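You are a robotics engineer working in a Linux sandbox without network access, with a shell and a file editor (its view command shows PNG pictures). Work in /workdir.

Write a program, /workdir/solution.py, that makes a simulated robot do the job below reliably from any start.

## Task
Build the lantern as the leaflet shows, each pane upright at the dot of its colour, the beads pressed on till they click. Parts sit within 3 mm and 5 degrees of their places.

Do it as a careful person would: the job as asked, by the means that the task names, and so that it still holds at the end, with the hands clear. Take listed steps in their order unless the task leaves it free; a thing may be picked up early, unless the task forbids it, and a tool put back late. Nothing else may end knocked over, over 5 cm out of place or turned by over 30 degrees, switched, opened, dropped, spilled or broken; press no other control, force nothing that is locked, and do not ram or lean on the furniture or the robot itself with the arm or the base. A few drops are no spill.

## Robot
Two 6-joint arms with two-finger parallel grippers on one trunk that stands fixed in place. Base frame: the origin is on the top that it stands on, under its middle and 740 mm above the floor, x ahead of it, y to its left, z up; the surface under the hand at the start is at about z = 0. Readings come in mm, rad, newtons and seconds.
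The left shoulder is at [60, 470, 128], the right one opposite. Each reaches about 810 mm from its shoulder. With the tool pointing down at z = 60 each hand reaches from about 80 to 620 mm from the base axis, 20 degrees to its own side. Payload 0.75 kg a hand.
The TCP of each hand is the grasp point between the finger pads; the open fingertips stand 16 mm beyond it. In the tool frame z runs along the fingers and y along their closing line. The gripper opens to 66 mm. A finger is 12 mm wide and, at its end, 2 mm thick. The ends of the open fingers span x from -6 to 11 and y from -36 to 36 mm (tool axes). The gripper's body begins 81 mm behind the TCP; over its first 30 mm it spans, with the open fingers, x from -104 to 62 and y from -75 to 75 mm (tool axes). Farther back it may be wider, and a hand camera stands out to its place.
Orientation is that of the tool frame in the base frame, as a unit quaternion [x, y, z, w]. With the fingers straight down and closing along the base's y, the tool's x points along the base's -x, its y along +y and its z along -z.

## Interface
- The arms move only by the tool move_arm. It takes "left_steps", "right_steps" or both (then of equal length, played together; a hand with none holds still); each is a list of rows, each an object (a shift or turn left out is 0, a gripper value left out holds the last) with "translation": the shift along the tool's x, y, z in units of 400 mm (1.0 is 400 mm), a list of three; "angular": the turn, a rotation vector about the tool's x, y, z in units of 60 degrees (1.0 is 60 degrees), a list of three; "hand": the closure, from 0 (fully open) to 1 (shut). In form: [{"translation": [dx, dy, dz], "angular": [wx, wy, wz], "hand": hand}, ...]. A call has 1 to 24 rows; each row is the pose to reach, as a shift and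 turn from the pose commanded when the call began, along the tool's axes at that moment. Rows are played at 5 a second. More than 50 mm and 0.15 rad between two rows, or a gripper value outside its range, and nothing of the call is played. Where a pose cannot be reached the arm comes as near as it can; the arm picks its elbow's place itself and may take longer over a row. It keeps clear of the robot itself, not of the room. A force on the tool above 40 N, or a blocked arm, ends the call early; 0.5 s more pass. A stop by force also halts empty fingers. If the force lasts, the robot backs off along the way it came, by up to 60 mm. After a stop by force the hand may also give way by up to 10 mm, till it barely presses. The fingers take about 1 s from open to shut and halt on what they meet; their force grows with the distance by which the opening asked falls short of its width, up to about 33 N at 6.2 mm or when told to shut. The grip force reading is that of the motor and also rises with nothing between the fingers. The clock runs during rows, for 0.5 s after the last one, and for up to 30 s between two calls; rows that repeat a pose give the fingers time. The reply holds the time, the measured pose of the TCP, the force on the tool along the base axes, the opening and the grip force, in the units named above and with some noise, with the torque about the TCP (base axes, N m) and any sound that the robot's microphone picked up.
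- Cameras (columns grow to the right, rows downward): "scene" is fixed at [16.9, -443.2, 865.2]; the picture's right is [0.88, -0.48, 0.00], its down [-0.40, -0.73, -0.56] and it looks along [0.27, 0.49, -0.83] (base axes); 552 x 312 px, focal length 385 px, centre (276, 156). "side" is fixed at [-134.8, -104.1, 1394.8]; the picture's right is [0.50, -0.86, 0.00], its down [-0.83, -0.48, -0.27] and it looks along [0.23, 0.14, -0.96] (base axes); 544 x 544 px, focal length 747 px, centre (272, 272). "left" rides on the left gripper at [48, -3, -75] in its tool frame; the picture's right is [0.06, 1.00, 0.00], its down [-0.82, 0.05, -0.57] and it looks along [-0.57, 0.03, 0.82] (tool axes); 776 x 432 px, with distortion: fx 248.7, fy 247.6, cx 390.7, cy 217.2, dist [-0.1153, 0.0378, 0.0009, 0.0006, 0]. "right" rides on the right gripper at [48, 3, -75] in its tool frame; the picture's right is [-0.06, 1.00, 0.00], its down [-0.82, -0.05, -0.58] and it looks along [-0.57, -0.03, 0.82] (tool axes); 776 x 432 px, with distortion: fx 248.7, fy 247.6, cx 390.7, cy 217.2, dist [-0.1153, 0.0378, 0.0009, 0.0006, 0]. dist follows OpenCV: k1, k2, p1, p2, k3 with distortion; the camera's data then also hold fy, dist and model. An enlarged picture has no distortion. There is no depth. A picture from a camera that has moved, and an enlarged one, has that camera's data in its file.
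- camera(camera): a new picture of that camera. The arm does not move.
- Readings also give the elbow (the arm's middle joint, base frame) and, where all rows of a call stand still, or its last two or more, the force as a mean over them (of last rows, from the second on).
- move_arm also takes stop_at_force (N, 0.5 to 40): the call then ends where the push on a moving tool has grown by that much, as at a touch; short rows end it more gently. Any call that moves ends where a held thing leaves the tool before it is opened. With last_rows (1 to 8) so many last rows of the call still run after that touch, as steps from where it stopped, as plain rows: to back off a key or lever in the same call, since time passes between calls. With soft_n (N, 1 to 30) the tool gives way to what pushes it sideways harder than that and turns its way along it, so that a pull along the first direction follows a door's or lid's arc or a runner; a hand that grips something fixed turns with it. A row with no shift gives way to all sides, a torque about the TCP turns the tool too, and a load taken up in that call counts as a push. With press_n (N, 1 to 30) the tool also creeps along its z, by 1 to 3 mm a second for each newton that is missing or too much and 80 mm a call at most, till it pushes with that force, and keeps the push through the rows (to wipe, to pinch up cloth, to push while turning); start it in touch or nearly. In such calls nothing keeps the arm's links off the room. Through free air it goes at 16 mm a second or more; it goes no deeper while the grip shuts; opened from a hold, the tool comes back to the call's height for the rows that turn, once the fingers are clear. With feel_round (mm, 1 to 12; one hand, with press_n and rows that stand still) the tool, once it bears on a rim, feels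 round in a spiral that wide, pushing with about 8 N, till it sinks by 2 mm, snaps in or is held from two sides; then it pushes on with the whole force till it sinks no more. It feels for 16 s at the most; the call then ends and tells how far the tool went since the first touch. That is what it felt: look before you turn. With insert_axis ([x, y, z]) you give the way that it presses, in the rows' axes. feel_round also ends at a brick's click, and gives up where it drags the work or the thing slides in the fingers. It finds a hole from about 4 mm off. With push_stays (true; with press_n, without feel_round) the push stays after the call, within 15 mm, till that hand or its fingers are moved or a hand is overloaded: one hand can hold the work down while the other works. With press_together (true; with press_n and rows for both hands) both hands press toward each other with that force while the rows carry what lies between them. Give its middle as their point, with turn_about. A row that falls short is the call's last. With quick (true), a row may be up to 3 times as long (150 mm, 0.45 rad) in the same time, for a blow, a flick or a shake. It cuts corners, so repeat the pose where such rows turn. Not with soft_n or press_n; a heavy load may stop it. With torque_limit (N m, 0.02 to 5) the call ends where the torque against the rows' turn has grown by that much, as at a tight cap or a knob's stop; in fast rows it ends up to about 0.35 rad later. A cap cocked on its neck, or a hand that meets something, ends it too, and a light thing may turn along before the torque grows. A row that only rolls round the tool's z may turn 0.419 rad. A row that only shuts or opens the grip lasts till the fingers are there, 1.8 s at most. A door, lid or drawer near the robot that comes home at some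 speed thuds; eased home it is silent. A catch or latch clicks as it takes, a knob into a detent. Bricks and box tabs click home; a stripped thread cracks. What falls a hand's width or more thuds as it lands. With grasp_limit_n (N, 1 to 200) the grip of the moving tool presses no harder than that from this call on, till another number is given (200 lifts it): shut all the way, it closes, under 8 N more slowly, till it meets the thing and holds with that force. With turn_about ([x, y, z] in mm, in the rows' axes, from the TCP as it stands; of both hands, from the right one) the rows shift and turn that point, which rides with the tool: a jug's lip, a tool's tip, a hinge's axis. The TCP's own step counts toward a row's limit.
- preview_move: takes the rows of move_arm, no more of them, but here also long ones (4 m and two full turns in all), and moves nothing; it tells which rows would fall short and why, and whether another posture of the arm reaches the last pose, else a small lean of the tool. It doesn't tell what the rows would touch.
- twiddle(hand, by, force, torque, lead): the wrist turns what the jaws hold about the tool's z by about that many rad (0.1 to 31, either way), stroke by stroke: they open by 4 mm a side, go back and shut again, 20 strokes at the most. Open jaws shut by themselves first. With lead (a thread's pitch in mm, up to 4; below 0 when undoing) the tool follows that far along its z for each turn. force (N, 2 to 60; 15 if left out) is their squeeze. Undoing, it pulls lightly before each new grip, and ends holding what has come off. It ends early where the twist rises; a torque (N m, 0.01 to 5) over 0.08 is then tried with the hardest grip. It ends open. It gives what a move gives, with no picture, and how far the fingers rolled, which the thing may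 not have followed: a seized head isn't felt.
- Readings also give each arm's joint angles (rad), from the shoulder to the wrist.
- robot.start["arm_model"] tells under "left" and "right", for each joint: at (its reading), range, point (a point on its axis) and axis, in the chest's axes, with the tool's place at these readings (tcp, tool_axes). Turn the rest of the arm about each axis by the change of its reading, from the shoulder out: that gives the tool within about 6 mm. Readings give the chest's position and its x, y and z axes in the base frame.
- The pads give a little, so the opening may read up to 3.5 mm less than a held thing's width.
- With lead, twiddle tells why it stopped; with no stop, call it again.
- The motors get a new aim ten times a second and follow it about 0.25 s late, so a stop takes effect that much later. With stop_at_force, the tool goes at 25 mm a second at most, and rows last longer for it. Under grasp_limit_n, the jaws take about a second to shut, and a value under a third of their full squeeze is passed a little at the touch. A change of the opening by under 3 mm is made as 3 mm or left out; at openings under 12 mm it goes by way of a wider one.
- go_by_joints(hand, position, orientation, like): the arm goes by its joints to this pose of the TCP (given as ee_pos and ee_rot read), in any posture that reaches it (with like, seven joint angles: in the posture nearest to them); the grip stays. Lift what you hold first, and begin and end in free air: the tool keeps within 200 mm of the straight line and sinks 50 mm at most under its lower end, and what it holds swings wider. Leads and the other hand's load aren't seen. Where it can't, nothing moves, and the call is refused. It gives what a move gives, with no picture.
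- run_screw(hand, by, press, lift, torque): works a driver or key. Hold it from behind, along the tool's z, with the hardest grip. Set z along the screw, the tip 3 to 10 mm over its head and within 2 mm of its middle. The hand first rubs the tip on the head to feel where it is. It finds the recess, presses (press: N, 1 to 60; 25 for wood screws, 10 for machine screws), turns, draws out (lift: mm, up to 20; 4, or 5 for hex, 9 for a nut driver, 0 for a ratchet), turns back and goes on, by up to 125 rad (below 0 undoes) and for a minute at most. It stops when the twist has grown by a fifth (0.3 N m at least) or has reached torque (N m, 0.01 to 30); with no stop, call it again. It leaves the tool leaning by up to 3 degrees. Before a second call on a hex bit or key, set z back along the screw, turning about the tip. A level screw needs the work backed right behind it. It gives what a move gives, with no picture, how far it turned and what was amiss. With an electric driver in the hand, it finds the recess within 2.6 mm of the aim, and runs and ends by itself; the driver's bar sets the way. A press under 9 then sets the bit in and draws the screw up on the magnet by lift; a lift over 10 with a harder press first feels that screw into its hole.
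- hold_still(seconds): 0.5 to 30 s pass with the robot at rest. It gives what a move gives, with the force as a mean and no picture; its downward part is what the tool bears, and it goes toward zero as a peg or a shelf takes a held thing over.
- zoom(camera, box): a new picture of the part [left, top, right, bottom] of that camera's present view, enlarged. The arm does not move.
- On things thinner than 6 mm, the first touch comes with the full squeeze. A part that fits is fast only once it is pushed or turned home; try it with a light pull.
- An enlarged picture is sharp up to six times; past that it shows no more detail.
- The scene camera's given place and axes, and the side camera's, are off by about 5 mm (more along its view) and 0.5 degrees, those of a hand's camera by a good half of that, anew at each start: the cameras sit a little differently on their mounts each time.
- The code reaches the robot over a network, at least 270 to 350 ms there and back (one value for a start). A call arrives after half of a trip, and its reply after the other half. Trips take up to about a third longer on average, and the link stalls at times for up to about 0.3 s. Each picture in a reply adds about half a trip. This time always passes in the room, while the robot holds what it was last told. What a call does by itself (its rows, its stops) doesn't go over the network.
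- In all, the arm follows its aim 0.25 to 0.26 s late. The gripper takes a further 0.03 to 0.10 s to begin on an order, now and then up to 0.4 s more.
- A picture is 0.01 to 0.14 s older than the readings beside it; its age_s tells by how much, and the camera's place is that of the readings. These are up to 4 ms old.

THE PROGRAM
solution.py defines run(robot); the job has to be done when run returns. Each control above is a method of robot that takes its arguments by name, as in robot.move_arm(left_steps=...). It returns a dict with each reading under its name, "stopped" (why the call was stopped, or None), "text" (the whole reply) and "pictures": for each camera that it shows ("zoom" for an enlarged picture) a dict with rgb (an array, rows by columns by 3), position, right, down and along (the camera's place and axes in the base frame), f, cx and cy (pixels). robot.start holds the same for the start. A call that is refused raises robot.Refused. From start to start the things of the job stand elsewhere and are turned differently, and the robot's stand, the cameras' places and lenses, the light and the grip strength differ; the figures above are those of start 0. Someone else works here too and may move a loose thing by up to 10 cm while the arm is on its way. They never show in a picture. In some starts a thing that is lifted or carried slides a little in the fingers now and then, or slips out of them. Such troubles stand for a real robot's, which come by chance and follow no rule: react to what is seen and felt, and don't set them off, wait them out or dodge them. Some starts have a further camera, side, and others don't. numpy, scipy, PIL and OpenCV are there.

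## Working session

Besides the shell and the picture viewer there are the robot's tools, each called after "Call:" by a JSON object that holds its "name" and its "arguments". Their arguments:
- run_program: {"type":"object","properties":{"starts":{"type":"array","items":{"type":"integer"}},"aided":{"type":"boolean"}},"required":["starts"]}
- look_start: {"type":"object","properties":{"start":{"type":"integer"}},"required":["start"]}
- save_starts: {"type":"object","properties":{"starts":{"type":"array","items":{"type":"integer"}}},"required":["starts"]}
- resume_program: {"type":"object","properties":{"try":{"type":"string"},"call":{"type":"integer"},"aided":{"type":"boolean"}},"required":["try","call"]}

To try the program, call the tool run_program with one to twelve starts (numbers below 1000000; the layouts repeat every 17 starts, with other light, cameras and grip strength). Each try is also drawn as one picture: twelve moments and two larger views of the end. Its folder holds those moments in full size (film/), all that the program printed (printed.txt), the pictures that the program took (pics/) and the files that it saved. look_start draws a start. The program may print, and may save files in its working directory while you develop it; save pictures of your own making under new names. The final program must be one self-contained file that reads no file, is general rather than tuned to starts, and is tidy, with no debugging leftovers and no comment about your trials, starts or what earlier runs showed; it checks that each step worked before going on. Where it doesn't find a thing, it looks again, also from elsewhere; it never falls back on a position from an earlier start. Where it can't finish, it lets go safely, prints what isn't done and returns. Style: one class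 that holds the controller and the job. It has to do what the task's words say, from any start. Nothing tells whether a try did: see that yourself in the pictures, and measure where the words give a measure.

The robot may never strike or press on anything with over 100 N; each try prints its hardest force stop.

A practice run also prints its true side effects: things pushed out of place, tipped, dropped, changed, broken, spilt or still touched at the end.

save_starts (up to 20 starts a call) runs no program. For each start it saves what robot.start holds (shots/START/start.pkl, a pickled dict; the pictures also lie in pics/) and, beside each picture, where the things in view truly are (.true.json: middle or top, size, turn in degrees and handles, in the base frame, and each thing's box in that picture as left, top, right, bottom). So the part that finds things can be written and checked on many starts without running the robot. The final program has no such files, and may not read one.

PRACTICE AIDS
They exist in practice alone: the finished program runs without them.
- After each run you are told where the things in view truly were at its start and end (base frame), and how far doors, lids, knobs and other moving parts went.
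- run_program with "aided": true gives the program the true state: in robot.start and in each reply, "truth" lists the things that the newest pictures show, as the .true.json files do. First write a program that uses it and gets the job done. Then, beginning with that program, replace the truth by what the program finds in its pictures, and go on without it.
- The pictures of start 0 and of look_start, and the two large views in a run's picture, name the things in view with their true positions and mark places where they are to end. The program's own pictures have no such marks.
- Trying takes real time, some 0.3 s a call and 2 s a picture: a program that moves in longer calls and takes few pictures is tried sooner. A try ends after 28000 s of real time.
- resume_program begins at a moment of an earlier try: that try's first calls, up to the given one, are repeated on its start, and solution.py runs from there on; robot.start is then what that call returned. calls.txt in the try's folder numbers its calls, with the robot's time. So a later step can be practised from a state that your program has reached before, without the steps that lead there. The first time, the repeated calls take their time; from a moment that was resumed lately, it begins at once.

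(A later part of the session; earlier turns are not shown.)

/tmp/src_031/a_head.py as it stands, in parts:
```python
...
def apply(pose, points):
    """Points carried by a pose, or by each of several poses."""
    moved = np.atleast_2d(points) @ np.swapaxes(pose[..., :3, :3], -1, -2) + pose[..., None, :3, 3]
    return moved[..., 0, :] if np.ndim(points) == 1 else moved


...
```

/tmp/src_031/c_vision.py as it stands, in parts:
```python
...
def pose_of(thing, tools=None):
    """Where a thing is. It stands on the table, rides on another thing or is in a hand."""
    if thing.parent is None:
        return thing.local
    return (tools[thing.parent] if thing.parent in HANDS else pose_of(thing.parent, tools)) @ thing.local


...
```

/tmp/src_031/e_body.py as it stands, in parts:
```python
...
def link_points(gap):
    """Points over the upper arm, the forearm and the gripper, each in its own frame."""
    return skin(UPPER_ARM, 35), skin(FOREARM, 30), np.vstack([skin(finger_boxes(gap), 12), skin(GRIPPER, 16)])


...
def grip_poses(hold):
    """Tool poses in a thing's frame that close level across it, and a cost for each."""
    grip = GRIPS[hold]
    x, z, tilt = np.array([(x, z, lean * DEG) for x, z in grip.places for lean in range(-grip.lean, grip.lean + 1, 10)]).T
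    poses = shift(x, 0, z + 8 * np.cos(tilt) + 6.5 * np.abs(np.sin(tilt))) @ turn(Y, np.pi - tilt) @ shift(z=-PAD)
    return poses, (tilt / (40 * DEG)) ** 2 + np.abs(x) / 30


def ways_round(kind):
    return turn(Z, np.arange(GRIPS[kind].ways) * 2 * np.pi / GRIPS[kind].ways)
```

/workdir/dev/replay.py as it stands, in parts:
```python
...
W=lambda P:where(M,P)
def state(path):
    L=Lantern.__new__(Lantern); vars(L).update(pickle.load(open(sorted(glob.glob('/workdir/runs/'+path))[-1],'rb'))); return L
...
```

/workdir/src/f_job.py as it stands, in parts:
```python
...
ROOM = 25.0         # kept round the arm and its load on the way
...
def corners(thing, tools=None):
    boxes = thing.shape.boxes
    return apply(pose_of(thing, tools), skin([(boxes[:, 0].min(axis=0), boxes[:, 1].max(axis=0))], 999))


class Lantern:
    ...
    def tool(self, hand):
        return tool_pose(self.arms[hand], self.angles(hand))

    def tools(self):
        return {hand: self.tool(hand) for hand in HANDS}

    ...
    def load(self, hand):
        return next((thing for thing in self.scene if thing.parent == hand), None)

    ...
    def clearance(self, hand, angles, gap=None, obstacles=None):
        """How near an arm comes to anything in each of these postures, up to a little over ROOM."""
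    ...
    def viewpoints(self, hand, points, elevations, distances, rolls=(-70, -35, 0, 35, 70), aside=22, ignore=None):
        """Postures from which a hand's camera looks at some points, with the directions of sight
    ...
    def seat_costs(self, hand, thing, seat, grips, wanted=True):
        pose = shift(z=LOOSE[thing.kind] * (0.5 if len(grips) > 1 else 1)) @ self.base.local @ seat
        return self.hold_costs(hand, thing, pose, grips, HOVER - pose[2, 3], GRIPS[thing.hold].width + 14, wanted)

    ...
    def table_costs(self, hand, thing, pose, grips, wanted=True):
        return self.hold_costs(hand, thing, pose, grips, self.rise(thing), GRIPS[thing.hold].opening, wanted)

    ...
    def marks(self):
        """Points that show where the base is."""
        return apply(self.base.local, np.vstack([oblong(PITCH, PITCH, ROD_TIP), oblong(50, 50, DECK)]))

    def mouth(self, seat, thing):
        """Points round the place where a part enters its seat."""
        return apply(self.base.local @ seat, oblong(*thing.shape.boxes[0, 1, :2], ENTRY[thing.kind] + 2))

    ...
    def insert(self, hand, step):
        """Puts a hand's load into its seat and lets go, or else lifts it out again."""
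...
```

```bash
cd /workdir; cat src/c_vision.py src/d_calib.py; cat dev/fake.py
```

```text
from b_shapes import *
#<<<

# ---------------------------------------------------------------- pictures

def camera_pose(picture):
    return frame([picture["right"], picture["down"], picture["along"]], picture["position"])


def make_view(picture, balance=1, camera=None):
    """A picture with its camera's pose and the colour that the table has in it."""
    return SimpleNamespace(rgb=picture["rgb"], balance=np.float32(balance), focal=picture["f"], pose=camera_pose(picture),
                           centre=np.array([picture["cx"], picture["cy"]]), camera=camera, maps={}, tools={}, robot=[])


def table_grey(picture):
    """The colour of the bare table, which is most of what lies between the arms."""
    view = make_view(picture)
    pixels = project(view, np.array(list(itertools.product(range(0, 450, 10), range(-450, 450, 10), [0]))))
    colours = sample(view.rgb, pixels[None, inside(view, pixels)])[0]
    top, low = colours.max(axis=1), colours.min(axis=1)
    return np.median(colours[(top > 60) & (top - low < 0.25 * top)], axis=0)


def colour_map(view, colour, level=0):
    """How much each pixel looks like this colour, from 0 to 255, in a picture halved level times."""
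    if (colour, level) in view.maps:
        return view.maps[colour, level]
    if level:
        likeness = cv2.pyrDown(colour_map(view, colour, level - 1))
    elif colour == "dot":
        likeness = np.max([colour_map(view, name) for name in PANE_COLOURS], axis=0)
    else:
        middle, play = COLOURS[colour][:2]
        pale, vivid, dark, bright = np.log(np.float32(COLOURS[colour][2:]))
        hue, *others = cv2.split(cv2.cvtColor(cv2.GaussianBlur(view.rgb / view.balance, (0, 0), 0.8), cv2.COLOR_RGB2HSV))
        saturation, value = np.log(others[0] + 0.003), np.log(others[1] + 0.003)
        margins = [(play - np.abs(np.abs(np.abs(hue - middle) - 180) - 180)) / 6,
                   np.minimum(saturation - pale, vivid - saturation) / 0.35,
                   np.minimum(value - dark, bright - value) / 0.45]
        likeness = (255 * np.clip(0.5 + np.minimum.reduce(margins), 0, 1)).astype(np.uint8)
    view.maps[colour, level] = likeness
    return likeness


def project(view, points):
    local = apply(inv(view.pose), points)
    return view.centre + view.focal * local[..., :2] / np.maximum(local[..., 2:], 1.0)


def inside(view, pixels, rim=4):
    return np.all((pixels > rim) & (pixels < np.array(view.rgb.shape[1::-1]) - rim), axis=-1)


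def sample(image, pixels):
    """An image's values at a two-dimensional array of pixel places."""
    places = (pixels - 0.5).astype(np.float32)
    return np.float32(cv2.remap(image, places, None, cv2.INTER_LINEAR, borderMode=cv2.BORDER_REPLICATE))


def hidden(points, eye, pose, boxes, own=False):
    """Which points these boxes hide from the eye. A box doesn't hide its own skin."""
    back = inv(pose)
    start = apply(back, points)[:, None]
    way = apply(back, eye) - start + 1e-9
    cuts = (boxes[:, 0] + 0.3 - start) / way, (boxes[:, 1] - 0.3 - start) / way
    hit = np.maximum(np.minimum(*cuts).max(axis=2), 0) < np.minimum(np.maximum(*cuts).min(axis=2), 1)
    if own:
        hit &= ~np.all((start > boxes[:, 0] - 0.3) & (start < boxes[:, 1] + 0.3), axis=2)
    return hit.any(axis=1)


def pose_of(thing, tools=None):
    """Where a thing is. It stands on the table, rides on another thing or is in a hand."""
    if thing.parent is None:
        return thing.local
    return (tools[thing.parent] if thing.parent in HANDS else pose_of(thing.parent, tools)) @ thing.local


def outline(view, thing, scene, most=300):
    """Points along those edges of a thing that the view should show."""
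    pose, eye, rows = pose_of(thing, view.tools), view.pose[:3, 3], thing.shape.edges
    sight = apply(inv(pose), eye) - rows[:, :3]
    front, other = np.sum(sight * rows[:, 6:9], axis=1) > 0, np.sum(sight * rows[:, 9:12], axis=1) > 0
    index = np.flatnonzero(np.where(rows[:, 15] > 0, front | other, front ^ other))
    ends = project(view, apply(pose, rows[index, :6].reshape(-1, 2, 3)))
    lengths = np.minimum(np.linalg.norm(ends[:, 1] - ends[:, 0], axis=1), 1200) / 3 + 1e-9
    places = np.interp(np.arange(0.5, lengths.sum()), np.r_[0, np.cumsum(lengths)], np.arange(len(index) + 1))
    index, part = index[places.astype(int)], places[:, None] % 1
    points = apply(pose, rows[index, :3] * (1 - part) + rows[index, 3:6] * part)
    keep = np.flatnonzero(inside(view, project(view, points)))
    keep = keep[::len(keep) // (2 * most) + 1]
    keep = keep[~hidden(points[keep], eye, pose, thing.shape.boxes, own=True)]
    for solid in view.robot + [(pose_of(t, view.tools), t.shape.boxes) for t in scene if t is not thing]:
        keep = keep[~hidden(points[keep], eye, *solid)]
    keep = keep[::len(keep) // most + 1]
    index, points = index[keep], points[keep]
    pixels = project(view, points)
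    along = unit(project(view, points + 0.1 * unit(rows[index, 3:6] - rows[index, :3]) @ pose[:3, :3].T) - pixels)
    normals = along[:, ::-1] * (-1, 1)
    outward = np.sum(normals * (project(view, points + 0.1 * rows[index, 12:15] @ pose[:3, :3].T) - pixels), axis=1)
    painted = np.all(rows[index, 6:9] == rows[index, 9:12], axis=1)
    return SimpleNamespace(view=view, thing=thing, points=points, pixels=pixels,
                           normals=normals * np.where(outward < 0, -1, 1)[:, None], colours=thing.shape.colours[index],
                           outer=((front ^ other)[index] | painted) & np.any(rows[index, 12:15] != 0, axis=1))


def colour_step(line, moves, level, reach):
    """How much of their colour lies inside and outside the points of an outline, for each of
    several ways to move them. The picture is halved level times."""
    pixels = (line.pixels + moves - 0.5) / 2 ** level + 0.5
    sides = np.zeros((2,) + moves.shape[:2])
    for colour in np.unique(line.colours):
        image, rows = colour_map(line.view, colour, level), line.colours == colour
        sides[:, :, rows] = [sample(image, pixels[:, rows] + side * reach * line.normals[rows]) for side in (-1, 1)]
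    return sides / 255


def edge_candidates(line, reach, count=3):
    """The offsets in pixels of the clearest edges across each point, and how well each would do."""
    steps = np.arange(-reach - 3, reach + 3.1, 0.5)
    across = line.pixels[:, None] + steps[:, None] * line.normals[:, None]
    along = line.normals[:, None, ::-1] * (-1, 1)
    profile = np.mean([sample(line.view.rgb, across + side * along) for side in (-1.5, 0, 1.5)], axis=0)
    profile /= line.view.balance
    slope = np.linalg.norm(gaussian_filter1d(profile, 1.4, axis=1, order=1), axis=2)
    slope /= profile.mean(axis=2) + 0.3
    middle = slope[:, 1:-1]
    peaks = middle * ((middle > slope[:, :-2]) & (middle >= slope[:, 2:]) & (np.abs(steps[1:-1]) <= reach))
    best = np.argsort(-peaks, axis=1)[:, :count]
    before, peak, after = (np.take_along_axis(slope, best + i, axis=1) for i in range(3))
    offsets = steps[best + 1] + 0.25 * np.clip((before - after) / np.minimum(before - 2 * peak + after, -1e-9), -1, 1)
    within = colour_step(line, offsets.T[..., None] * line.normals, 0, 2.5)[0].T
    return offsets, np.clip(np.take_along_axis(peaks, best, axis=1) / 0.025 - 0.2, 0, 1) * (0.25 + 0.75 * within)


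# ---------------------------------------------------------------- fitting

WRIST = 200.0       # from the TCP back to the point that the hand turns about


def loose(subject, play, moved=np.eye(4)):
    """An unknown: a thing, a view or a hand whose pose may be off by a play, and which may have been
    moved already. A play is six standard deviations, of shifts and turns in the carrier's axes."""
    return SimpleNamespace(subject=subject, play=play, moved=untwist(moved) / np.maximum(play, 1e-9))


def is_view(subject):
    return hasattr(subject, "rgb")


def rides_on(thing, carrier):
    return thing is carrier or (thing.parent not in (None,) + HANDS and rides_on(thing.parent, carrier))


def pivot(subject, view):
    """The frame in which a play is meant."""
    if is_view(subject):
        return subject.pose
    if subject in HANDS:
        return view.tools[subject] @ shift(z=-WRIST)
    carrier = pose_of(subject, view.tools) @ inv(subject.local)
    return carrier if subject.parent in HANDS else carrier @ shift(*subject.local[:3, 3])


def nudge(unknown, step, views):
    """Moves an unknown by a step in units of its play."""
    subject = unknown.subject
    unknown.moved = unknown.moved + step
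    for view in views if subject in HANDS else views[:1]:
        about = pivot(subject, view)
        move = about @ twist(step * unknown.play) @ inv(about)
        if is_view(subject):
            subject.pose = move @ subject.pose
        elif subject in HANDS:
            view.tools[subject] = move @ view.tools[subject]
            view.pose = move @ view.pose if view.camera == subject else view.pose
        else:
            pose = pose_of(subject, view.tools)
            subject.local = subject.local @ inv(pose) @ move @ pose


def sense(subject, line):
    """Whether an outline moves with something (1), against it (-1) or not at all."""
    if subject in HANDS:
        return (line.thing.parent == subject) - (line.view.camera == subject)
    return -1 if subject is line.view else int(rides_on(line.thing, subject))


def pixel_slopes(line, unknowns):
    """How the pixels of an outline move with each unknown, per unit of its play."""
    slopes = np.zeros((len(line.points), 2, len(unknowns), 6))
    for i, unknown in enumerate(unknowns):
        if sense(unknown.subject, line):
            about = pivot(unknown.subject, line.view)
            axes = about[:3, :3].T[:, None] * sense(unknown.subject, line)
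            turned = np.cross(axes, line.points - about[:3, 3])
            moves = np.concatenate([np.broadcast_to(axes, turned.shape), turned]) * unknown.play[:, None, None]
            slopes[:, :, i] = np.moveaxis(project(line.view, line.points + 1e-3 * moves) - line.pixels, 0, -1) * 1e3
    return slopes.reshape(len(line.points), 2, 6 * len(unknowns))


def outlines(views, carriers, scene, most):
    """The outlines of some things and of what rides on them."""
    things = [t for t in scene if any(rides_on(t, carrier) for carrier in carriers)]
    lines = [outline(view, thing, scene, most) for view in views for thing in things]
    return [line for line in lines if line.outer.sum() > 3]


def seek(views, unknown, scene, width=1.0, things=None):
    """Moves one unknown, within its play times width, to where its outlines, or those of these
    things, best part the colours. Returns how well they then do, from 0 to 1."""
    lines = [line for line in outlines(views, things or [unknown.subject], scene, 120) if sense(unknown.subject, line)]
    if not lines:
        return 0.0
    slopes = [pixel_slopes(line, [unknown]) * width for line in lines]
    across = np.vstack([np.einsum("np,npk->nk", line.normals, s) for line, s in zip(lines, slopes)])
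    spread, ways = np.linalg.eigh(across.T @ across / len(across))
    spread = np.sqrt(np.maximum(spread, 1e-9))
    rng = np.random.default_rng(0)
    tries = np.vstack([np.zeros(6), rng.normal(0, 1.3, (900, 6))])
    top = int(np.clip(np.log2(spread[-1] / 3), 1, 4))
    for level in [top] + list(range(top, 0, -1)) + [1]:
        gain = sum(np.subtract(*colour_step(line, np.moveaxis(s @ tries.T, -1, 0), level, 1.2)) @ line.outer
                   for line, s in zip(lines, slopes)) / sum(line.outer.sum() for line in lines)
        order = np.argsort(0.003 * np.sum(tries ** 2, axis=1) - gain)
        best = tries[order[:12]]
        jitter = rng.normal(size=(300, 6)) * np.minimum(0.5, 0.6 * 2 ** level / spread) * rng.uniform(0.2, 1, (300, 1))
        tries = np.vstack([best, best[np.arange(300) % 12] + jitter @ ways.T])
    nudge(unknown, best[0] * width, views)
    return float(gain[order[0]])


def refine(views, unknowns, scene, things=None, firm=1.0, reaches=(6, 3, 2)):
    """Fits the unknowns to the edges in the views, holding them by firm times their play to where
    they began. Returns, for each thing, the share of its outline that was found and the number of
    points looked at."""
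    shares = collections.defaultdict(lambda: (0.0, 0))
    for reach in reaches:
        lines = outlines(views, things or [unknown.subject for unknown in unknowns], scene, 300)
        if not lines:
            return shares
        slopes = np.vstack([np.einsum("np,npk->nk", line.normals, pixel_slopes(line, unknowns)) for line in lines])
        offsets, merits = map(np.vstack, zip(*(edge_candidates(line, reach) for line in lines)))
        moved = np.concatenate([unknown.moved for unknown in unknowns])
        step, rows = np.zeros_like(moved), np.arange(len(slopes))
        for scale in np.geomspace(reach, max(0.6, reach / 4), 6):
            weights = merits * np.exp(-0.5 * ((offsets - (slopes @ step)[:, None]) / scale) ** 2)
            choice = weights.argmax(axis=1)
            weighted = slopes.T * weights[rows, choice] * (firm / max(1.0, scale)) ** 2
            step = np.linalg.solve(weighted @ slopes + np.eye(len(step)), weighted @ offsets[rows, choice] - moved)
        for unknown, six in zip(unknowns, step.reshape(-1, 6)):
            nudge(unknown, six, views)
    found = (merits * (np.abs(offsets - (slopes @ step)[:, None]) < 1.2)).max(axis=1) > 0.35
    owners = np.concatenate([np.where(line.outer, id(line.thing), 0) for line in lines])
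    shares.update({owner: (found[owners == owner].mean(), np.sum(owners == owner)) for owner in set(owners)})
    return shares


def fit(views, unknown, scene, widths, things=None):
    """Seeks one unknown at these widths in turn and then refines it. Returns how well it parts the
    colours, and what refine returns."""
    gains = [seek(views, unknown, scene, width, things) for width in widths]
    return gains[-1], refine(views, [loose(unknown.subject, unknown.play * widths[-1])], scene, things)


# ---------------------------------------------------------------- finding things on the table

CELL = 4.0
GRID_FROM, GRID_SIZE = np.array([-260.0, -760.0]), (270, 380)


def evidence(views, colour, z, known):
    """A map of the plane at height z: how much the views agree on this colour there."""
    if (colour, z) not in known:
        total = weight = 0
        for view in views:
            rays = inv(view.pose)[:3] @ [[CELL, 0, GRID_FROM[0]], [0, CELL, GRID_FROM[1]], [0, 0, z], [0, 0, 1]]
            lens = np.array([[view.focal, 0, view.centre[0] - 0.5], [0, view.focal, view.centre[1] - 0.5], [0, 0, 1]])
            ahead = rays[2, 0] * np.arange(GRID_SIZE[0]) + rays[2, 1] * np.arange(GRID_SIZE[1])[:, None] + rays[2, 2] > 50
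            found, free = (cv2.warpPerspective(image, lens @ rays, GRID_SIZE, flags=cv2.INTER_LINEAR | cv2.WARP_INVERSE_MAP) / 255
                           for image in (colour_map(view, colour), 255 - colour_map(view, "robot")))
            total, weight = total + found * ahead, weight + np.maximum(found, free) * ahead
        known[colour, z] = (total / (weight + 0.2 + 0.08 * len(views))).astype(np.float32)
    return known[colour, z]


def likely_places(views, form, known, scene):
    """Poses for a shape on the table, the likeliest first, that leave room for what is in the
    scene by the time that each is asked for."""
    turns = turn(Z, np.arange(0, 360 / form.symmetry, 15 if form.symmetry > 1 else 10) * DEG)
    scores = np.zeros((len(turns),) + GRID_SIZE[::-1], np.float32)
    for score, turned in zip(scores, turns):
        for weight, colour, points in form.signs:
            for x, y, z in apply(turned, points):
                moved = np.array([[1, 0, -x / CELL], [0, 1, -y / CELL]])
                score += weight / len(points) * cv2.warpAffine(evidence(views, colour, round(z), known), moved, GRID_SIZE)
    best, radius = scores.max(axis=0), np.abs(form.boxes[0, :, :2]).min()
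    while True:
        for thing in scene:
            if thing.parent is None:
                foot = cv2.convexHull(np.int32((apply(thing.local, thing.shape.cloud)[:, :2] - GRID_FROM) / CELL + 0.5))
                cv2.fillConvexPoly(best, foot, -9)
                cv2.polylines(best, [foot], True, -9, int(1.2 * radius / CELL) + 1)
        row, column = np.unravel_index(best.argmax(), best.shape)
        cv2.circle(best, (int(column), int(row)), int(max(20, 0.8 * np.abs(form.boxes[0, :, :2]).max()) / CELL), -9, -1)
        yield shift(*GRID_FROM + CELL * np.array([column, row])) @ turns[scores[:, row, column].argmax()]
from c_vision import *
#<<<

# ---------------------------------------------------------------- calibration
# An arm's errors: six angle offsets, a twist of its foot and a twist of its camera's mount.

ERROR_PLAY = np.array([0.02, 0.015, 0.015, 0.05, 0.05, 0.05] + [5.0] * 3 + [0.012] * 3 + [4.0] * 3 + [0.006] * 3)


def corrected_arm(nominal, errors):
    return SimpleNamespace(root=nominal.root @ twist(errors[6:12]), links=nominal.links, offsets=errors[:6], usual=errors[:6],
                           low=nominal.low + errors[:6], high=nominal.high + errors[:6],
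                           camera=nominal.camera @ twist(errors[12:]))


def solve_errors(nominal, sightings, base_pose):
    """The errors of both arms and the base's pose that best explain how the base was seen. A
    sighting is a hand, its angles as read and the base's pose in its camera. Also returns by how
    many mm each sighting is missed."""
    marks = np.vstack([oblong(60, 60, DECK), oblong(PITCH, PITCH, ROD_TIP)])
    hands = np.array([hand for hand, _, _ in sightings])
    angles = np.array([read for _, read, _ in sightings])
    seen = apply(np.array([pose for _, _, pose in sightings]), marks)

    def unpack(x):
        errors = {hand: six * ERROR_PLAY for hand, six in zip(HANDS, x[3:].reshape(2, -1))}
        return errors, base_pose @ shift(*x[:2] * 50) @ turn(Z, x[2] * 0.3)

    def misses(x):
        errors, base = unpack(x)
        expected = np.zeros_like(seen)
        for hand in HANDS:
            arm, rows = corrected_arm(nominal[hand], errors[hand]), hands == hand
            expected[rows] = apply(inv(tool_pose(arm, angles[rows] + arm.offsets) @ arm.camera) @ base, marks)
        return (expected - seen) * (1, 1, 0.4)

    x = np.zeros(3 + 2 * len(ERROR_PLAY))
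    for loss, scale in (("linear", 1.0), ("cauchy", 3.0)):
        x = least_squares(lambda v: np.r_[misses(v).ravel() / 0.25, v], x, loss=loss, f_scale=scale, max_nfev=25).x
    return *unpack(x), np.sqrt(np.mean(np.sum(misses(x) ** 2, axis=2), axis=1))
"""A kinematic stand-in for the robot, for dry runs without pictures."""
import sys,pickle; sys.path[:0]=['/workdir/src','/workdir/dev','/workdir']
from f_job import *
class Fake:
    class Refused(Exception): pass
    def __init__(s,S):
        s.start=pickle.load(open(f'/workdir/shots/{S}/start.pkl','rb')); s.r={k:v for k,v in s.start.items() if k!='pictures'}; s.T={}; s.rows=0; s.calls=0
        for h in HANDS: s.T[h]=shift(*s.r[h+'_ee_pos']); s.T[h][:3,:3]=Rotation.from_quat(s.r[h+'_ee_rot']).as_matrix()
    def out(s):
        s.calls+=1
        for h in HANDS: s.r[h+'_ee_pos']=s.T[h][:3,3].tolist(); s.r[h+'_ee_rot']=Rotation.from_matrix(s.T[h][:3,:3]).as_quat().tolist()
        return dict(s.r,text='',stopped=None)
    def move_arm(s,**k):
        for h in HANDS:
            last=np.eye(4)
            for row in k.get(h+'_steps',[]):
                P=twist(np.r_[np.array(row['translation'])*400,np.array(row['angular'])*np.pi/3]); d=untwist(inv(last)@P); last=P; s.rows+=1
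                if np.linalg.norm(d[:3])>50 or np.linalg.norm(d[3:])>.15: raise s.Refused(f'step {d}')
                if 'hand' in row: s.r[h+'_finger_gap']=66*(1-row['hand'])
            s.T[h]=s.T[h]@last
        return s.out()
    def go_by_joints(s,hand,position,orientation,like):
        s.T[hand]=shift(*position); s.T[hand][:3,:3]=Rotation.from_quat(orientation).as_matrix(); return s.out()
    def zoom(s,camera,box):
        p=dict(s.start['pictures'][camera])
        if camera in HANDS:
            T0=shift(*s.start[camera+'_ee_pos']); T0[:3,:3]=Rotation.from_quat(s.start[camera+'_ee_rot']).as_matrix()
            C=s.T[camera]@inv(T0)@camera_pose(p); p.update(right=C[:3,0],down=C[:3,1],along=C[:3,2],position=C[:3,3])
        return dict(pictures=dict(zoom=p))
```

```bash
cd /workdir; dev/lb 031_start20 'fit_post' 'poise|sink' 170 | tail -42; ls runs/031_start20/ck*
```

```text
419 CHECKPOINT recovered real 794 cpu 58
419 RAISE in choose RuntimeError('no hand can bring a pane to its place')
419 CHECKPOINT trouble real 795 cpu 59
434 follow_base (183.7 45.5 0|0 0 67.5)
434 find leaflet 0.38@573,-33
434 find block 0.50@311,-254
434 find_panes blue:0.29 red:0.55 yellow:0.24
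434 find roof 0.48@306,388
434 find bead 0.39@297,-66 0.36@224,-91 0.37@151,-112 0.36@150,-74
434 take_stock True
434 CHECKPOINT recovered real 822 cpu 66
434 RAISE in choose RuntimeError('no hand can bring a pane to its place')
434 CHECKPOINT trouble real 823 cpu 67
450 follow_base (184.9 45.3 0|0 0 67.7)
450 find leaflet 0.46@574,-34
450 find block 0.42@311,-254
450 find_panes blue:0.37 red:0.39 yellow:0.46
450 find roof 0.53@305,388
450 find bead 0.41@298,-65 0.42@152,-112 0.38@152,-74 0.39@225,-91
450 take_stock True
450 CHECKPOINT recovered real 854 cpu 74
450 RAISE in choose RuntimeError('no hand can bring a pane to its place')
450 CHECKPOINT trouble real 855 cpu 75
467 follow_base (184.6 44.9 0|0 0 67.7)
467 find leaflet 0.41@574,-35
467 find block 0.54@310,-254
467 find_panes blue:0.25 red:0.33 yellow:0.27
467 find roof 0.49@306,387
467 find bead 0.38@152,-112 0.36@151,-74 0.38@298,-66 0.34@225,-91
467 take_stock True
467 CHECKPOINT recovered real 886 cpu 81
467 RAISE in choose RuntimeError('no hand can bring a pane to its place')
467 CHECKPOINT trouble real 887 cpu 82
482 follow_base (184.4 45.4 0|0 0 67.6)
482 find leaflet 0.47@573,-34
482 find block 0.48@310,-253
482 find_panes blue:0.39 red:0.49 yellow:0.30
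482 find roof 0.52@305,387
482 find bead 0.38@297,-66 0.33@152,-111 0.36@151,-73 0.36@224,-91
482 take_stock True
482 CHECKPOINT recovered real 913 cpu 88
482 RAISE in choose RuntimeError('no hand can bring a pane to its place')
runs/031_start20/ck_0065_survey.pkl
runs/031_start20/ck_0077_took_light.pkl
runs/031_start20/ck_0087_lined.pkl
runs/031_start20/ck_0109_fit_light.pkl
runs/031_start20/ck_0119_took_post.pkl
runs/031_start20/ck_0128_lined.pkl
runs/031_start20/ck_0164_fit_post.pkl
runs/031_start20/ck_0175_took_post.pkl
runs/031_start20/ck_0182_lined.pkl
runs/031_start20/ck_0209_fit_post.pkl
runs/031_start20/ck_0220_took_post.pkl
runs/031_start20/ck_0227_lined.pkl
runs/031_start20/ck_0254_fit_post.pkl
runs/031_start20/ck_0264_took_post.pkl
runs/031_start20/ck_0272_lined.pkl
runs/031_start20/ck_0330_fit_post.pkl
runs/031_start20/ck_0340_took_pane.pkl
runs/031_start20/ck_0349_lined.pkl
runs/031_start20/ck_0383_fit_pane.pkl
runs/031_start20/ck_0383_trouble.pkl
runs/031_start20/ck_0404_recovered.pkl
runs/031_start20/ck_0404_trouble.pkl
runs/031_start20/ck_0419_recovered.pkl
runs/031_start20/ck_0419_trouble.pkl
runs/031_start20/ck_0434_recovered.pkl
runs/031_start20/ck_0434_trouble.pkl
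runs/031_start20/ck_0450_recovered.pkl
runs/031_start20/ck_0450_trouble.pkl
runs/031_start20/ck_0467_recovered.pkl
runs/031_start20/ck_0467_trouble.pkl
runs/031_start20/ck_0482_recovered.pkl
```

```bash
cd /workdir; cat > /tmp/a.py <<'E'
import sys; sys.path.insert(0,'/workdir/dev')
from replay import *
L=state('031_start20/ck_0383_fit_pane*')
print(L.dots, W(L.base.local), {h:len(b) for h,b in L.barred.items()})
for t in L.scene: print(t.kind,t.colour,t.seated,W(pose_of(t)))
steps=L.steps()
grips,extras=grip_poses('pane')
for st in steps[5:9]:
    th=[t for t in L.scene if t.colour==st.colour][0]
    if th.seated: continue
    print(st.colour,W(L.base.local@st.seat))
    for h in HANDS:
        a=L.table_costs(h,th,pose_of(th),grips).min(axis=0); b=L.seat_costs(h,th,st.seat,grips).min(axis=0)
        print(' ',h,'table',np.isfinite(a).sum(),a.min(),'seat',np.isfinite(b).sum(),b.min(),'both',(a+b).min())
E
python3 /tmp/a.py
```

```text
{'green': 1, 'blue': 0, 'red': 2, 'yellow': 3} (184.5 45.8 0.0|0.0 0.0 67.6) {'left': 0, 'right': 0}
base None False (184.5 45.8 0.0|0.0 0.0 67.6)
leaflet None False (572.7 -33.5 0.0|-0.0 -0.0 -93.8)
block None False (310.2 -254.2 -0.6|0.0 0.0 113.5)
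pane green True (145.6 61.8 20.0|0.0 0.0 67.6)
pane blue False (301.1 -230.0 5.4|0.5 -2.2 -156.5)
pane red False (321.6 -278.5 5.4|-0.4 2.2 -156.5)
pane yellow False (282.3 -185.5 5.4|-0.6 2.8 -156.5)
roof None False (304.8 388.5 0.0|0.0 0.0 18.7)
post None True (239.3 68.6 20.0|0.0 0.0 67.6)
post None True (161.6 100.6 20.0|0.0 0.0 71.5)
post None True (129.6 22.9 20.0|0.0 0.0 68.3)
post None True (207.3 -9.1 20.0|0.0 0.0 66.1)
light None True (184.5 45.8 20.0|0.0 0.0 67.6)
bead None False (151.1 -74.3 0.0|0.0 0.0 0.0)
bead None False (151.3 -112.2 0.0|0.0 0.0 0.0)
bead None False (224.5 -90.7 0.0|0.0 0.0 0.0)
bead None False (297.9 -65.5 0.0|0.0 0.0 0.0)
blue (200.5 84.6 20.0|0.0 0.0 157.6)
  left table 0 inf seat 14 1.1590837041069484 both inf
  right table 35 1.0051203764972498 seat 0 inf both inf
red (168.5 6.9 20.0|0.0 0.0 -22.4)
  left table 0 inf seat 17 1.2028003740033504 both inf
  right table 48 0.8299937440991805 seat 12 1.4204026713462012 both 2.3685508261615675
yellow (223.3 29.8 20.0|0.0 0.0 67.6)
  left table 0 inf seat 15 1.1627016708969977 both inf
  right table 40 1.217556888770498 seat 16 1.8185869833393988 both 3.2731493705094596
```

View /workdir/runs/031_start20/film.png

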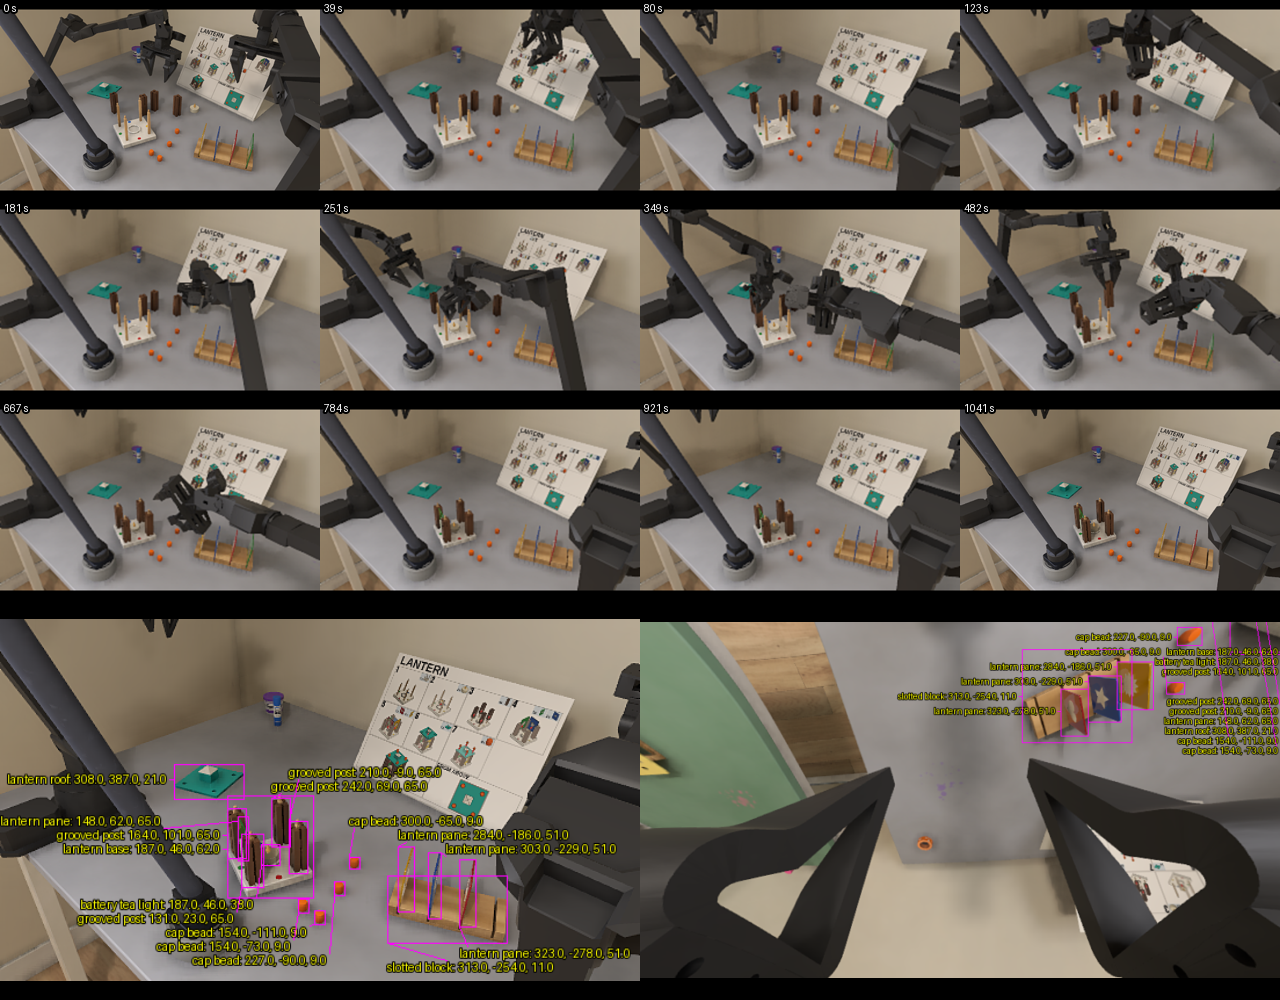

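```bash
cd /workdir; cat > /tmp/a.py <<'E'
import sys; sys.path.insert(0,'/workdir/dev')
from replay import *
L=state('031_start20/ck_0383_fit_pane*')
st=L.steps()[6]
grips,extras=grip_poses('pane')
th=[t for t in L.scene if t.colour==st.colour][0]
g=GRIPS['pane']; names=[(p,l) for p in g.places for l in range(-g.lean,g.lean+1,10)]
a=L.table_costs('right',th,pose_of(th),grips).min(axis=0); b=L.seat_costs('left',th,st.seat,grips).min(axis=0)
print([names[i] for i in np.flatnonzero(np.isfinite(a))])
print([names[i] for i in np.flatnonzero(np.isfinite(b))])
gap=24; body=link_points(gap)[2]; tree,bulky=cKDTree(body),body[:,2]<-40
new=(ways_round("pane")[:, None] @ grips).reshape(-1,4,4)
out=[]
for i in np.flatnonzero(np.isfinite(a)):
    for j in np.flatnonzero(np.isfinite(np.tile(b,2))):
        ap=tree.query(apply(inv(grips[i])@new[j],body))[0]; out.append((min(ap.min()/12,ap[bulky].min()/35),ap.min(),ap[bulky].min(),names[i],j//len(grips),names[j%len(grips)]))
for o in sorted(out,reverse=True)[:12]: print(o)
E
python3 /tmp/a.py
```

```text
[((0, 67), -40), ((0, 67), -30), ((0, 67), -20), ((0, 67), -10), ((0, 67), 0), ((0, 67), 10), ((-16, 67), -40), ((-16, 67), -30), ((-16, 67), -20), ((-16, 67), -10), ((-16, 67), 0), ((-16, 67), 10), ((16, 67), -40), ((16, 67), -30), ((16, 67), -20), ((16, 67), -10), ((16, 67), 0), ((16, 67), 10), ((-21, 42), -50), ((-21, 42), -40), ((-21, 42), -30), ((-21, 42), -20), ((-21, 42), -10), ((-21, 42), 0), ((-21, 42), 10), ((-21, 42), 20), ((-21, 42), 50), ((21, 42), -40), ((21, 42), -30), ((21, 42), -20), ((21, 42), -10), ((21, 42), 0), ((21, 42), 10), ((21, 42), 20), ((21, 42), 30)]
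[((0, 67), -30), ((0, 67), -20), ((0, 67), -10), ((0, 67), 0), ((-16, 67), -50), ((-16, 67), -40), ((-16, 67), -30), ((-16, 67), -20), ((-16, 67), -10), ((-16, 67), 0), ((16, 67), 0), ((16, 67), 10), ((16, 67), 40), ((16, 67), 50)]
(np.float64(0.5190923448366862), np.float64(13.277015746608201), np.float64(18.168232069284016), ((-21, 42), 50), np.int64(0), ((0, 67), -30))
(np.float64(0.4635432520940198), np.float64(11.207131448726823), np.float64(16.224013823290694), ((21, 42), -40), np.int64(1), ((0, 67), -30))
(np.float64(0.25701234359848274), np.float64(3.084148123181793), np.float64(15.396490194549592), ((-21, 42), 50), np.int64(1), ((16, 67), 40))
(np.float64(0.25701234359848246), np.float64(3.0841481231817895), np.float64(20.423503753362905), ((-21, 42), 50), np.int64(0), ((-16, 67), -40))
(np.float64(0.19263704360643494), np.float64(2.3390222991388305), np.float64(6.742296526225223), ((-21, 42), 50), np.int64(0), ((-16, 67), -30))
(np.float64(0.17001832484138277), np.float64(2.040219898096593), np.float64(33.68007238631439), ((-21, 42), 50), np.int64(0), ((-16, 67), -50))
(np.float64(0.17001832484138246), np.float64(2.0402198980965895), np.float64(31.029832577871222), ((-21, 42), 50), np.int64(1), ((16, 67), 50))
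(np.float64(0.1622472931062058), np.float64(5.678655258717203), np.float64(5.678655258717203), ((21, 42), -40), np.int64(0), ((-16, 67), 0))
(np.float64(0.15434290581890694), np.float64(5.402001703661743), np.float64(5.402001703661743), ((-21, 42), 50), np.int64(0), ((16, 67), 10))
(np.float64(0.14152125825033374), np.float64(4.953244038761681), np.float64(4.953244038761681), ((-21, 42), 50), np.int64(0), ((16, 67), 0))
(np.float64(0.13320496469453053), np.float64(1.5984595763343663), np.float64(15.40522869413904), ((21, 42), -30), np.int64(1), ((-16, 67), -50))
(np.float64(0.13320496469453028), np.float64(1.5984595763343632), np.float64(21.179009775380102), ((21, 42), -30), np.int64(0), ((16, 67), 50))
```

```bash
cd /workdir; dev/lb 031_start33 'took_pane' 'poise|sink' 170 | head -12; cat > /tmp/a.py <<'E'
import sys; sys.path.insert(0,'/workdir/dev')
from replay import *
L=state('031_start33/ck_0303_trouble*')
print(L.dots, W(L.base.local), {h:len(b) for h,b in L.barred.items()},L.arms['left'].links)
for t in L.scene: print(t.kind,t.colour,t.seated,W(pose_of(t,L.tools())))
print({h:W(L.tool(h)) for h in HANDS})
thing=L.load('right'); st=L.steps()[5]
outer=corners(thing,L.tools()); points=np.vstack([L.marks()] + 2 * [L.mouth(st.seat, thing)])
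shown = np.vstack([points, outer] + [outer + part * (outer.mean(axis=0) - outer) for part in (0.35, 0.65)])
for el,di,ro in (((20, 30, 42), (260, 340, 430, 520), (-60, -30, 0, 30, 60)),((20, 30, 42,55), (200,260, 340, 430, 520), range(-180,180,30))):
    a,s,sh=L.viewpoints('left',shown,el,di,ro)
    c=L.clearance('left',a); print(len(a),(c>ROOM).sum(),(c>15).sum(),sh[c>ROOM].round(2), c.round(0)[:60])
E
python3 /tmp/a.py; grep -A22 -n -- '--- 16' truth_all.txt | head -30; grep 'lantern base\|slotted block' truth_all.txt | cut -c1-70
```

```text
300 CHECKPOINT took_pane real 551 cpu 36
303 RAISE in line_up RuntimeError('the left camera finds no place to look from')
303 CHECKPOINT trouble real 560 cpu 36
321 follow_base (90.0 227.3 0|0 0 -0.9)
321 find leaflet 0.23@548,-66
321 find block 0.47@328,-256
321 find_panes blue:0.39 red:0.56 yellow:0.35
321 find roof 0.57@255,443
321 find bead 0.41@220,39 0.41@227,-59 0.41@220,-114 0.23@320,-31
321 take_stock True
321 CHECKPOINT recovered real 605 cpu 43
323 RAISE in line_up RuntimeError('the left camera finds no place to look from')
{'green': 2, 'blue': 1, 'red': 3, 'yellow': 0} (90.5 227.8 0.0|0.0 0.0 -0.9) {'left': 0, 'right': 0} [305.84 299.99 199.74]
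base None False (90.5 227.8 0.0|0.0 0.0 -0.9)
leaflet None False (549.0 -68.5 0.0|-0.0 -0.0 -92.6)
block None False (328.0 -256.0 -0.9|0.0 0.0 91.8)
pane green False (46.1 224.9 136.9|-0.7 -0.5 -90.9)
pane blue False (326.4 -229.7 5.1|0.0 -2.9 -178.2)
pane red False (327.6 -280.7 5.1|-0.0 1.3 -178.2)
pane yellow False (325.2 -180.6 5.1|-0.1 3.6 -178.2)
roof None False (255.1 442.9 0.0|0.0 0.0 80.0)
post None True (49.1 270.4 20.0|0.0 0.0 -0.5)
post None True (47.8 186.4 20.0|0.0 0.0 0.5)
post None True (131.8 185.1 20.0|0.0 0.0 -0.9)
post None True (133.1 269.1 20.0|0.0 0.0 -1.3)
light None True (90.5 227.8 20.0|-0.0 -0.0 -150.9)
bead None False (227.9 -58.4 0.0|0.0 0.0 0.0)
bead None False (221.7 -112.5 0.0|0.0 0.0 0.0)
bead None False (220.3 39.7 0.0|0.0 0.0 0.0)
bead None False (319.9 -30.9 0.0|0.0 0.0 0.0)
{'left': '(287.1 470.1 353.9|-0.1 179.3 -0.2)', 'right': '(45.8 235.5 217.1|-97.2 98.8 43.9)'}
0 0 0 [] []
25 5 9 [0.7  0.7  0.72 0.6  0.6 ] [  4.  -3. -13.  22.  19. -18.  -6. -22.  -6.  -8.  -6.  25.  34.  35. -25.  15.  35.  -4.  -7.  -9. -15.  35.  25.  35. -19.]
273:--- 16
274-   battery tea light [457.0, 95.0, 18.0] [38.0, 38.0, 36.0] -20.0 0 {}
275-   cap bead [222.0, 39.0, 9.0] [18.0, 18.0, 18.0] 33.0 0 {}
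276-   cap bead [223.0, -114.0, 9.0] [18.0, 18.0, 18.0] 40.0 0 {}
277-   cap bead [229.0, -60.0, 9.0] [18.0, 18.0, 18.0] -127.0 0 {}
278-   cap bead [321.0, -33.0, 9.0] [18.0, 18.0, 18.0] -149.0 0 {}
279-   grooved post [154.0, 0.0, 45.0] [24.0, 24.0, 90.0] 154.0 0 {}
280-   grooved post [331.0, -93.0, 45.0] [24.0, 24.0, 90.0] 65.0 0 {}
281-   grooved post [364.0, 312.0, 45.0] [24.0, 24.0, 90.0] 79.0 0 {}
282-   grooved post [475.0, 8.0, 45.0] [24.0, 24.0, 90.0] 155.0 0 {}
283-   lantern base [90.0, 223.0, 62.0] [124.0, 124.0, 124.0] 0.0 0 {}
284-   lantern pane [327.0, -182.0, 51.0] [69.0, 3.0, 89.0] 2.0 2 {}
285-   lantern pane [328.0, -229.0, 51.0] [69.0, 3.0, 89.0] 2.0 2 {}
286-   lantern pane [330.0, -282.0, 51.0] [69.0, 3.0, 89.0] 2.0 2 {}
287-   lantern pane [332.0, -332.0, 51.0] [69.0, 3.0, 89.0] 2.0 2 {}
288-   lantern roof [255.0, 441.0, 21.0] [118.0, 118.0, 42.0] -10.0 0 {}
289-   slotted block [329.0, -256.0, 11.0] [184.0, 80.0, 22.0] -88.0 0 {}
   lantern base [320.0, 52.0, 62.0] [124.0, 124.0, 124.0] 156.0 0 {}
   slotted block [235.0, -187.0, 11.0] [184.0, 80.0, 22.0] -95.0 0 {}
   lantern base [370.0, -48.0, 62.0] [124.0, 124.0, 124.0] 165.0 0 {}
   slotted block [358.0, -262.0, 11.0] [184.0, 80.0, 22.0] -113.0 0 {}
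   lantern base [346.0, 185.0, 62.0] [124.0, 124.0, 124.0] -177.0 0 {}
   slotted block [377.0, -117.0, 11.0] [184.0, 80.0, 22.0] -96.0 0 {}
   lantern base [187.0, 47.0, 62.0] [124.0, 124.0, 124.0] -23.0 0 {}
   slotted block [313.0, -254.0, 11.0] [184.0, 80.0, 22.0] -67.0 0 {}
   lantern base [95.0, 269.0, 62.0] [124.0, 124.0, 124.0] 61.0 0 {}
   slotted block [362.0, -212.0, 11.0] [184.0, 80.0, 22.0] -105.0 0 {}
   lantern base [155.0, 49.0, 62.0] [124.0, 124.0, 124.0] -164.0 0 {}
   slotted block [443.0, -108.0, 11.0] [184.0, 80.0, 22.0] -117.0 0 {}
   lantern base [358.0, 186.0, 62.0] [124.0, 124.0, 124.0] 75.0 0 {}
   slotted block [365.0, -165.0, 11.0] [184.0, 80.0, 22.0] -100.0 0 {}
   lantern base [430.0, -70.0, 62.0] [124.0, 124.0, 124.0] -73.0 0 {}
   slotted block [372.0, -351.0, 11.0] [184.0, 80.0, 22.0] -65.0 0 {}
   lantern base [251.0, 19.0, 62.0] [124.0, 124.0, 124.0] -88.0 0 {}
   slotted block [402.0, -176.0, 11.0] [184.0, 80.0, 22.0] -123.0 0 {}
   lantern base [297.0, -87.0, 62.0] [124.0, 124.0, 124.0] 96.0 0 {}
   slotted block [334.0, -323.0, 11.0] [184.0, 80.0, 22.0] -85.0 0 {}
   lantern base [225.0, 78.0, 62.0] [124.0, 124.0, 124.0] -10.0 0 {}
   slotted block [28.0, 235.0, 11.0] [184.0, 80.0, 22.0] 101.0 0 {}
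   lantern base [274.0, 156.0, 62.0] [124.0, 124.0, 124.0] -11.0 0 {}
   slotted block [430.0, -94.0, 11.0] [184.0, 80.0, 22.0] -113.0 0 {}
   lantern base [357.0, 113.0, 62.0] [124.0, 124.0, 124.0] -90.0 0 {}
   slotted block [307.0, -227.0, 11.0] [184.0, 80.0, 22.0] -110.0 0 {}
   lantern base [467.0, -24.0, 62.0] [124.0, 124.0, 124.0] -2.0 0 {}
   slotted block [341.0, -164.0, 11.0] [184.0, 80.0, 22.0] -88.0 0 {}
   lantern base [319.0, 63.0, 62.0] [124.0, 124.0, 124.0] 40.0 0 {}
   slotted block [298.0, -269.0, 11.0] [184.0, 80.0, 22.0] -76.0 0 {}
   lantern base [275.0, 50.0, 62.0] [124.0, 124.0, 124.0] -89.0 0 {}
   slotted block [450.0, -171.0, 11.0] [184.0, 80.0, 22.0] -99.0 0 {}
   lantern base [90.0, 223.0, 62.0] [124.0, 124.0, 124.0] 0.0 0 {}
   slotted block [329.0, -256.0, 11.0] [184.0, 80.0, 22.0] -88.0 0 {}
```

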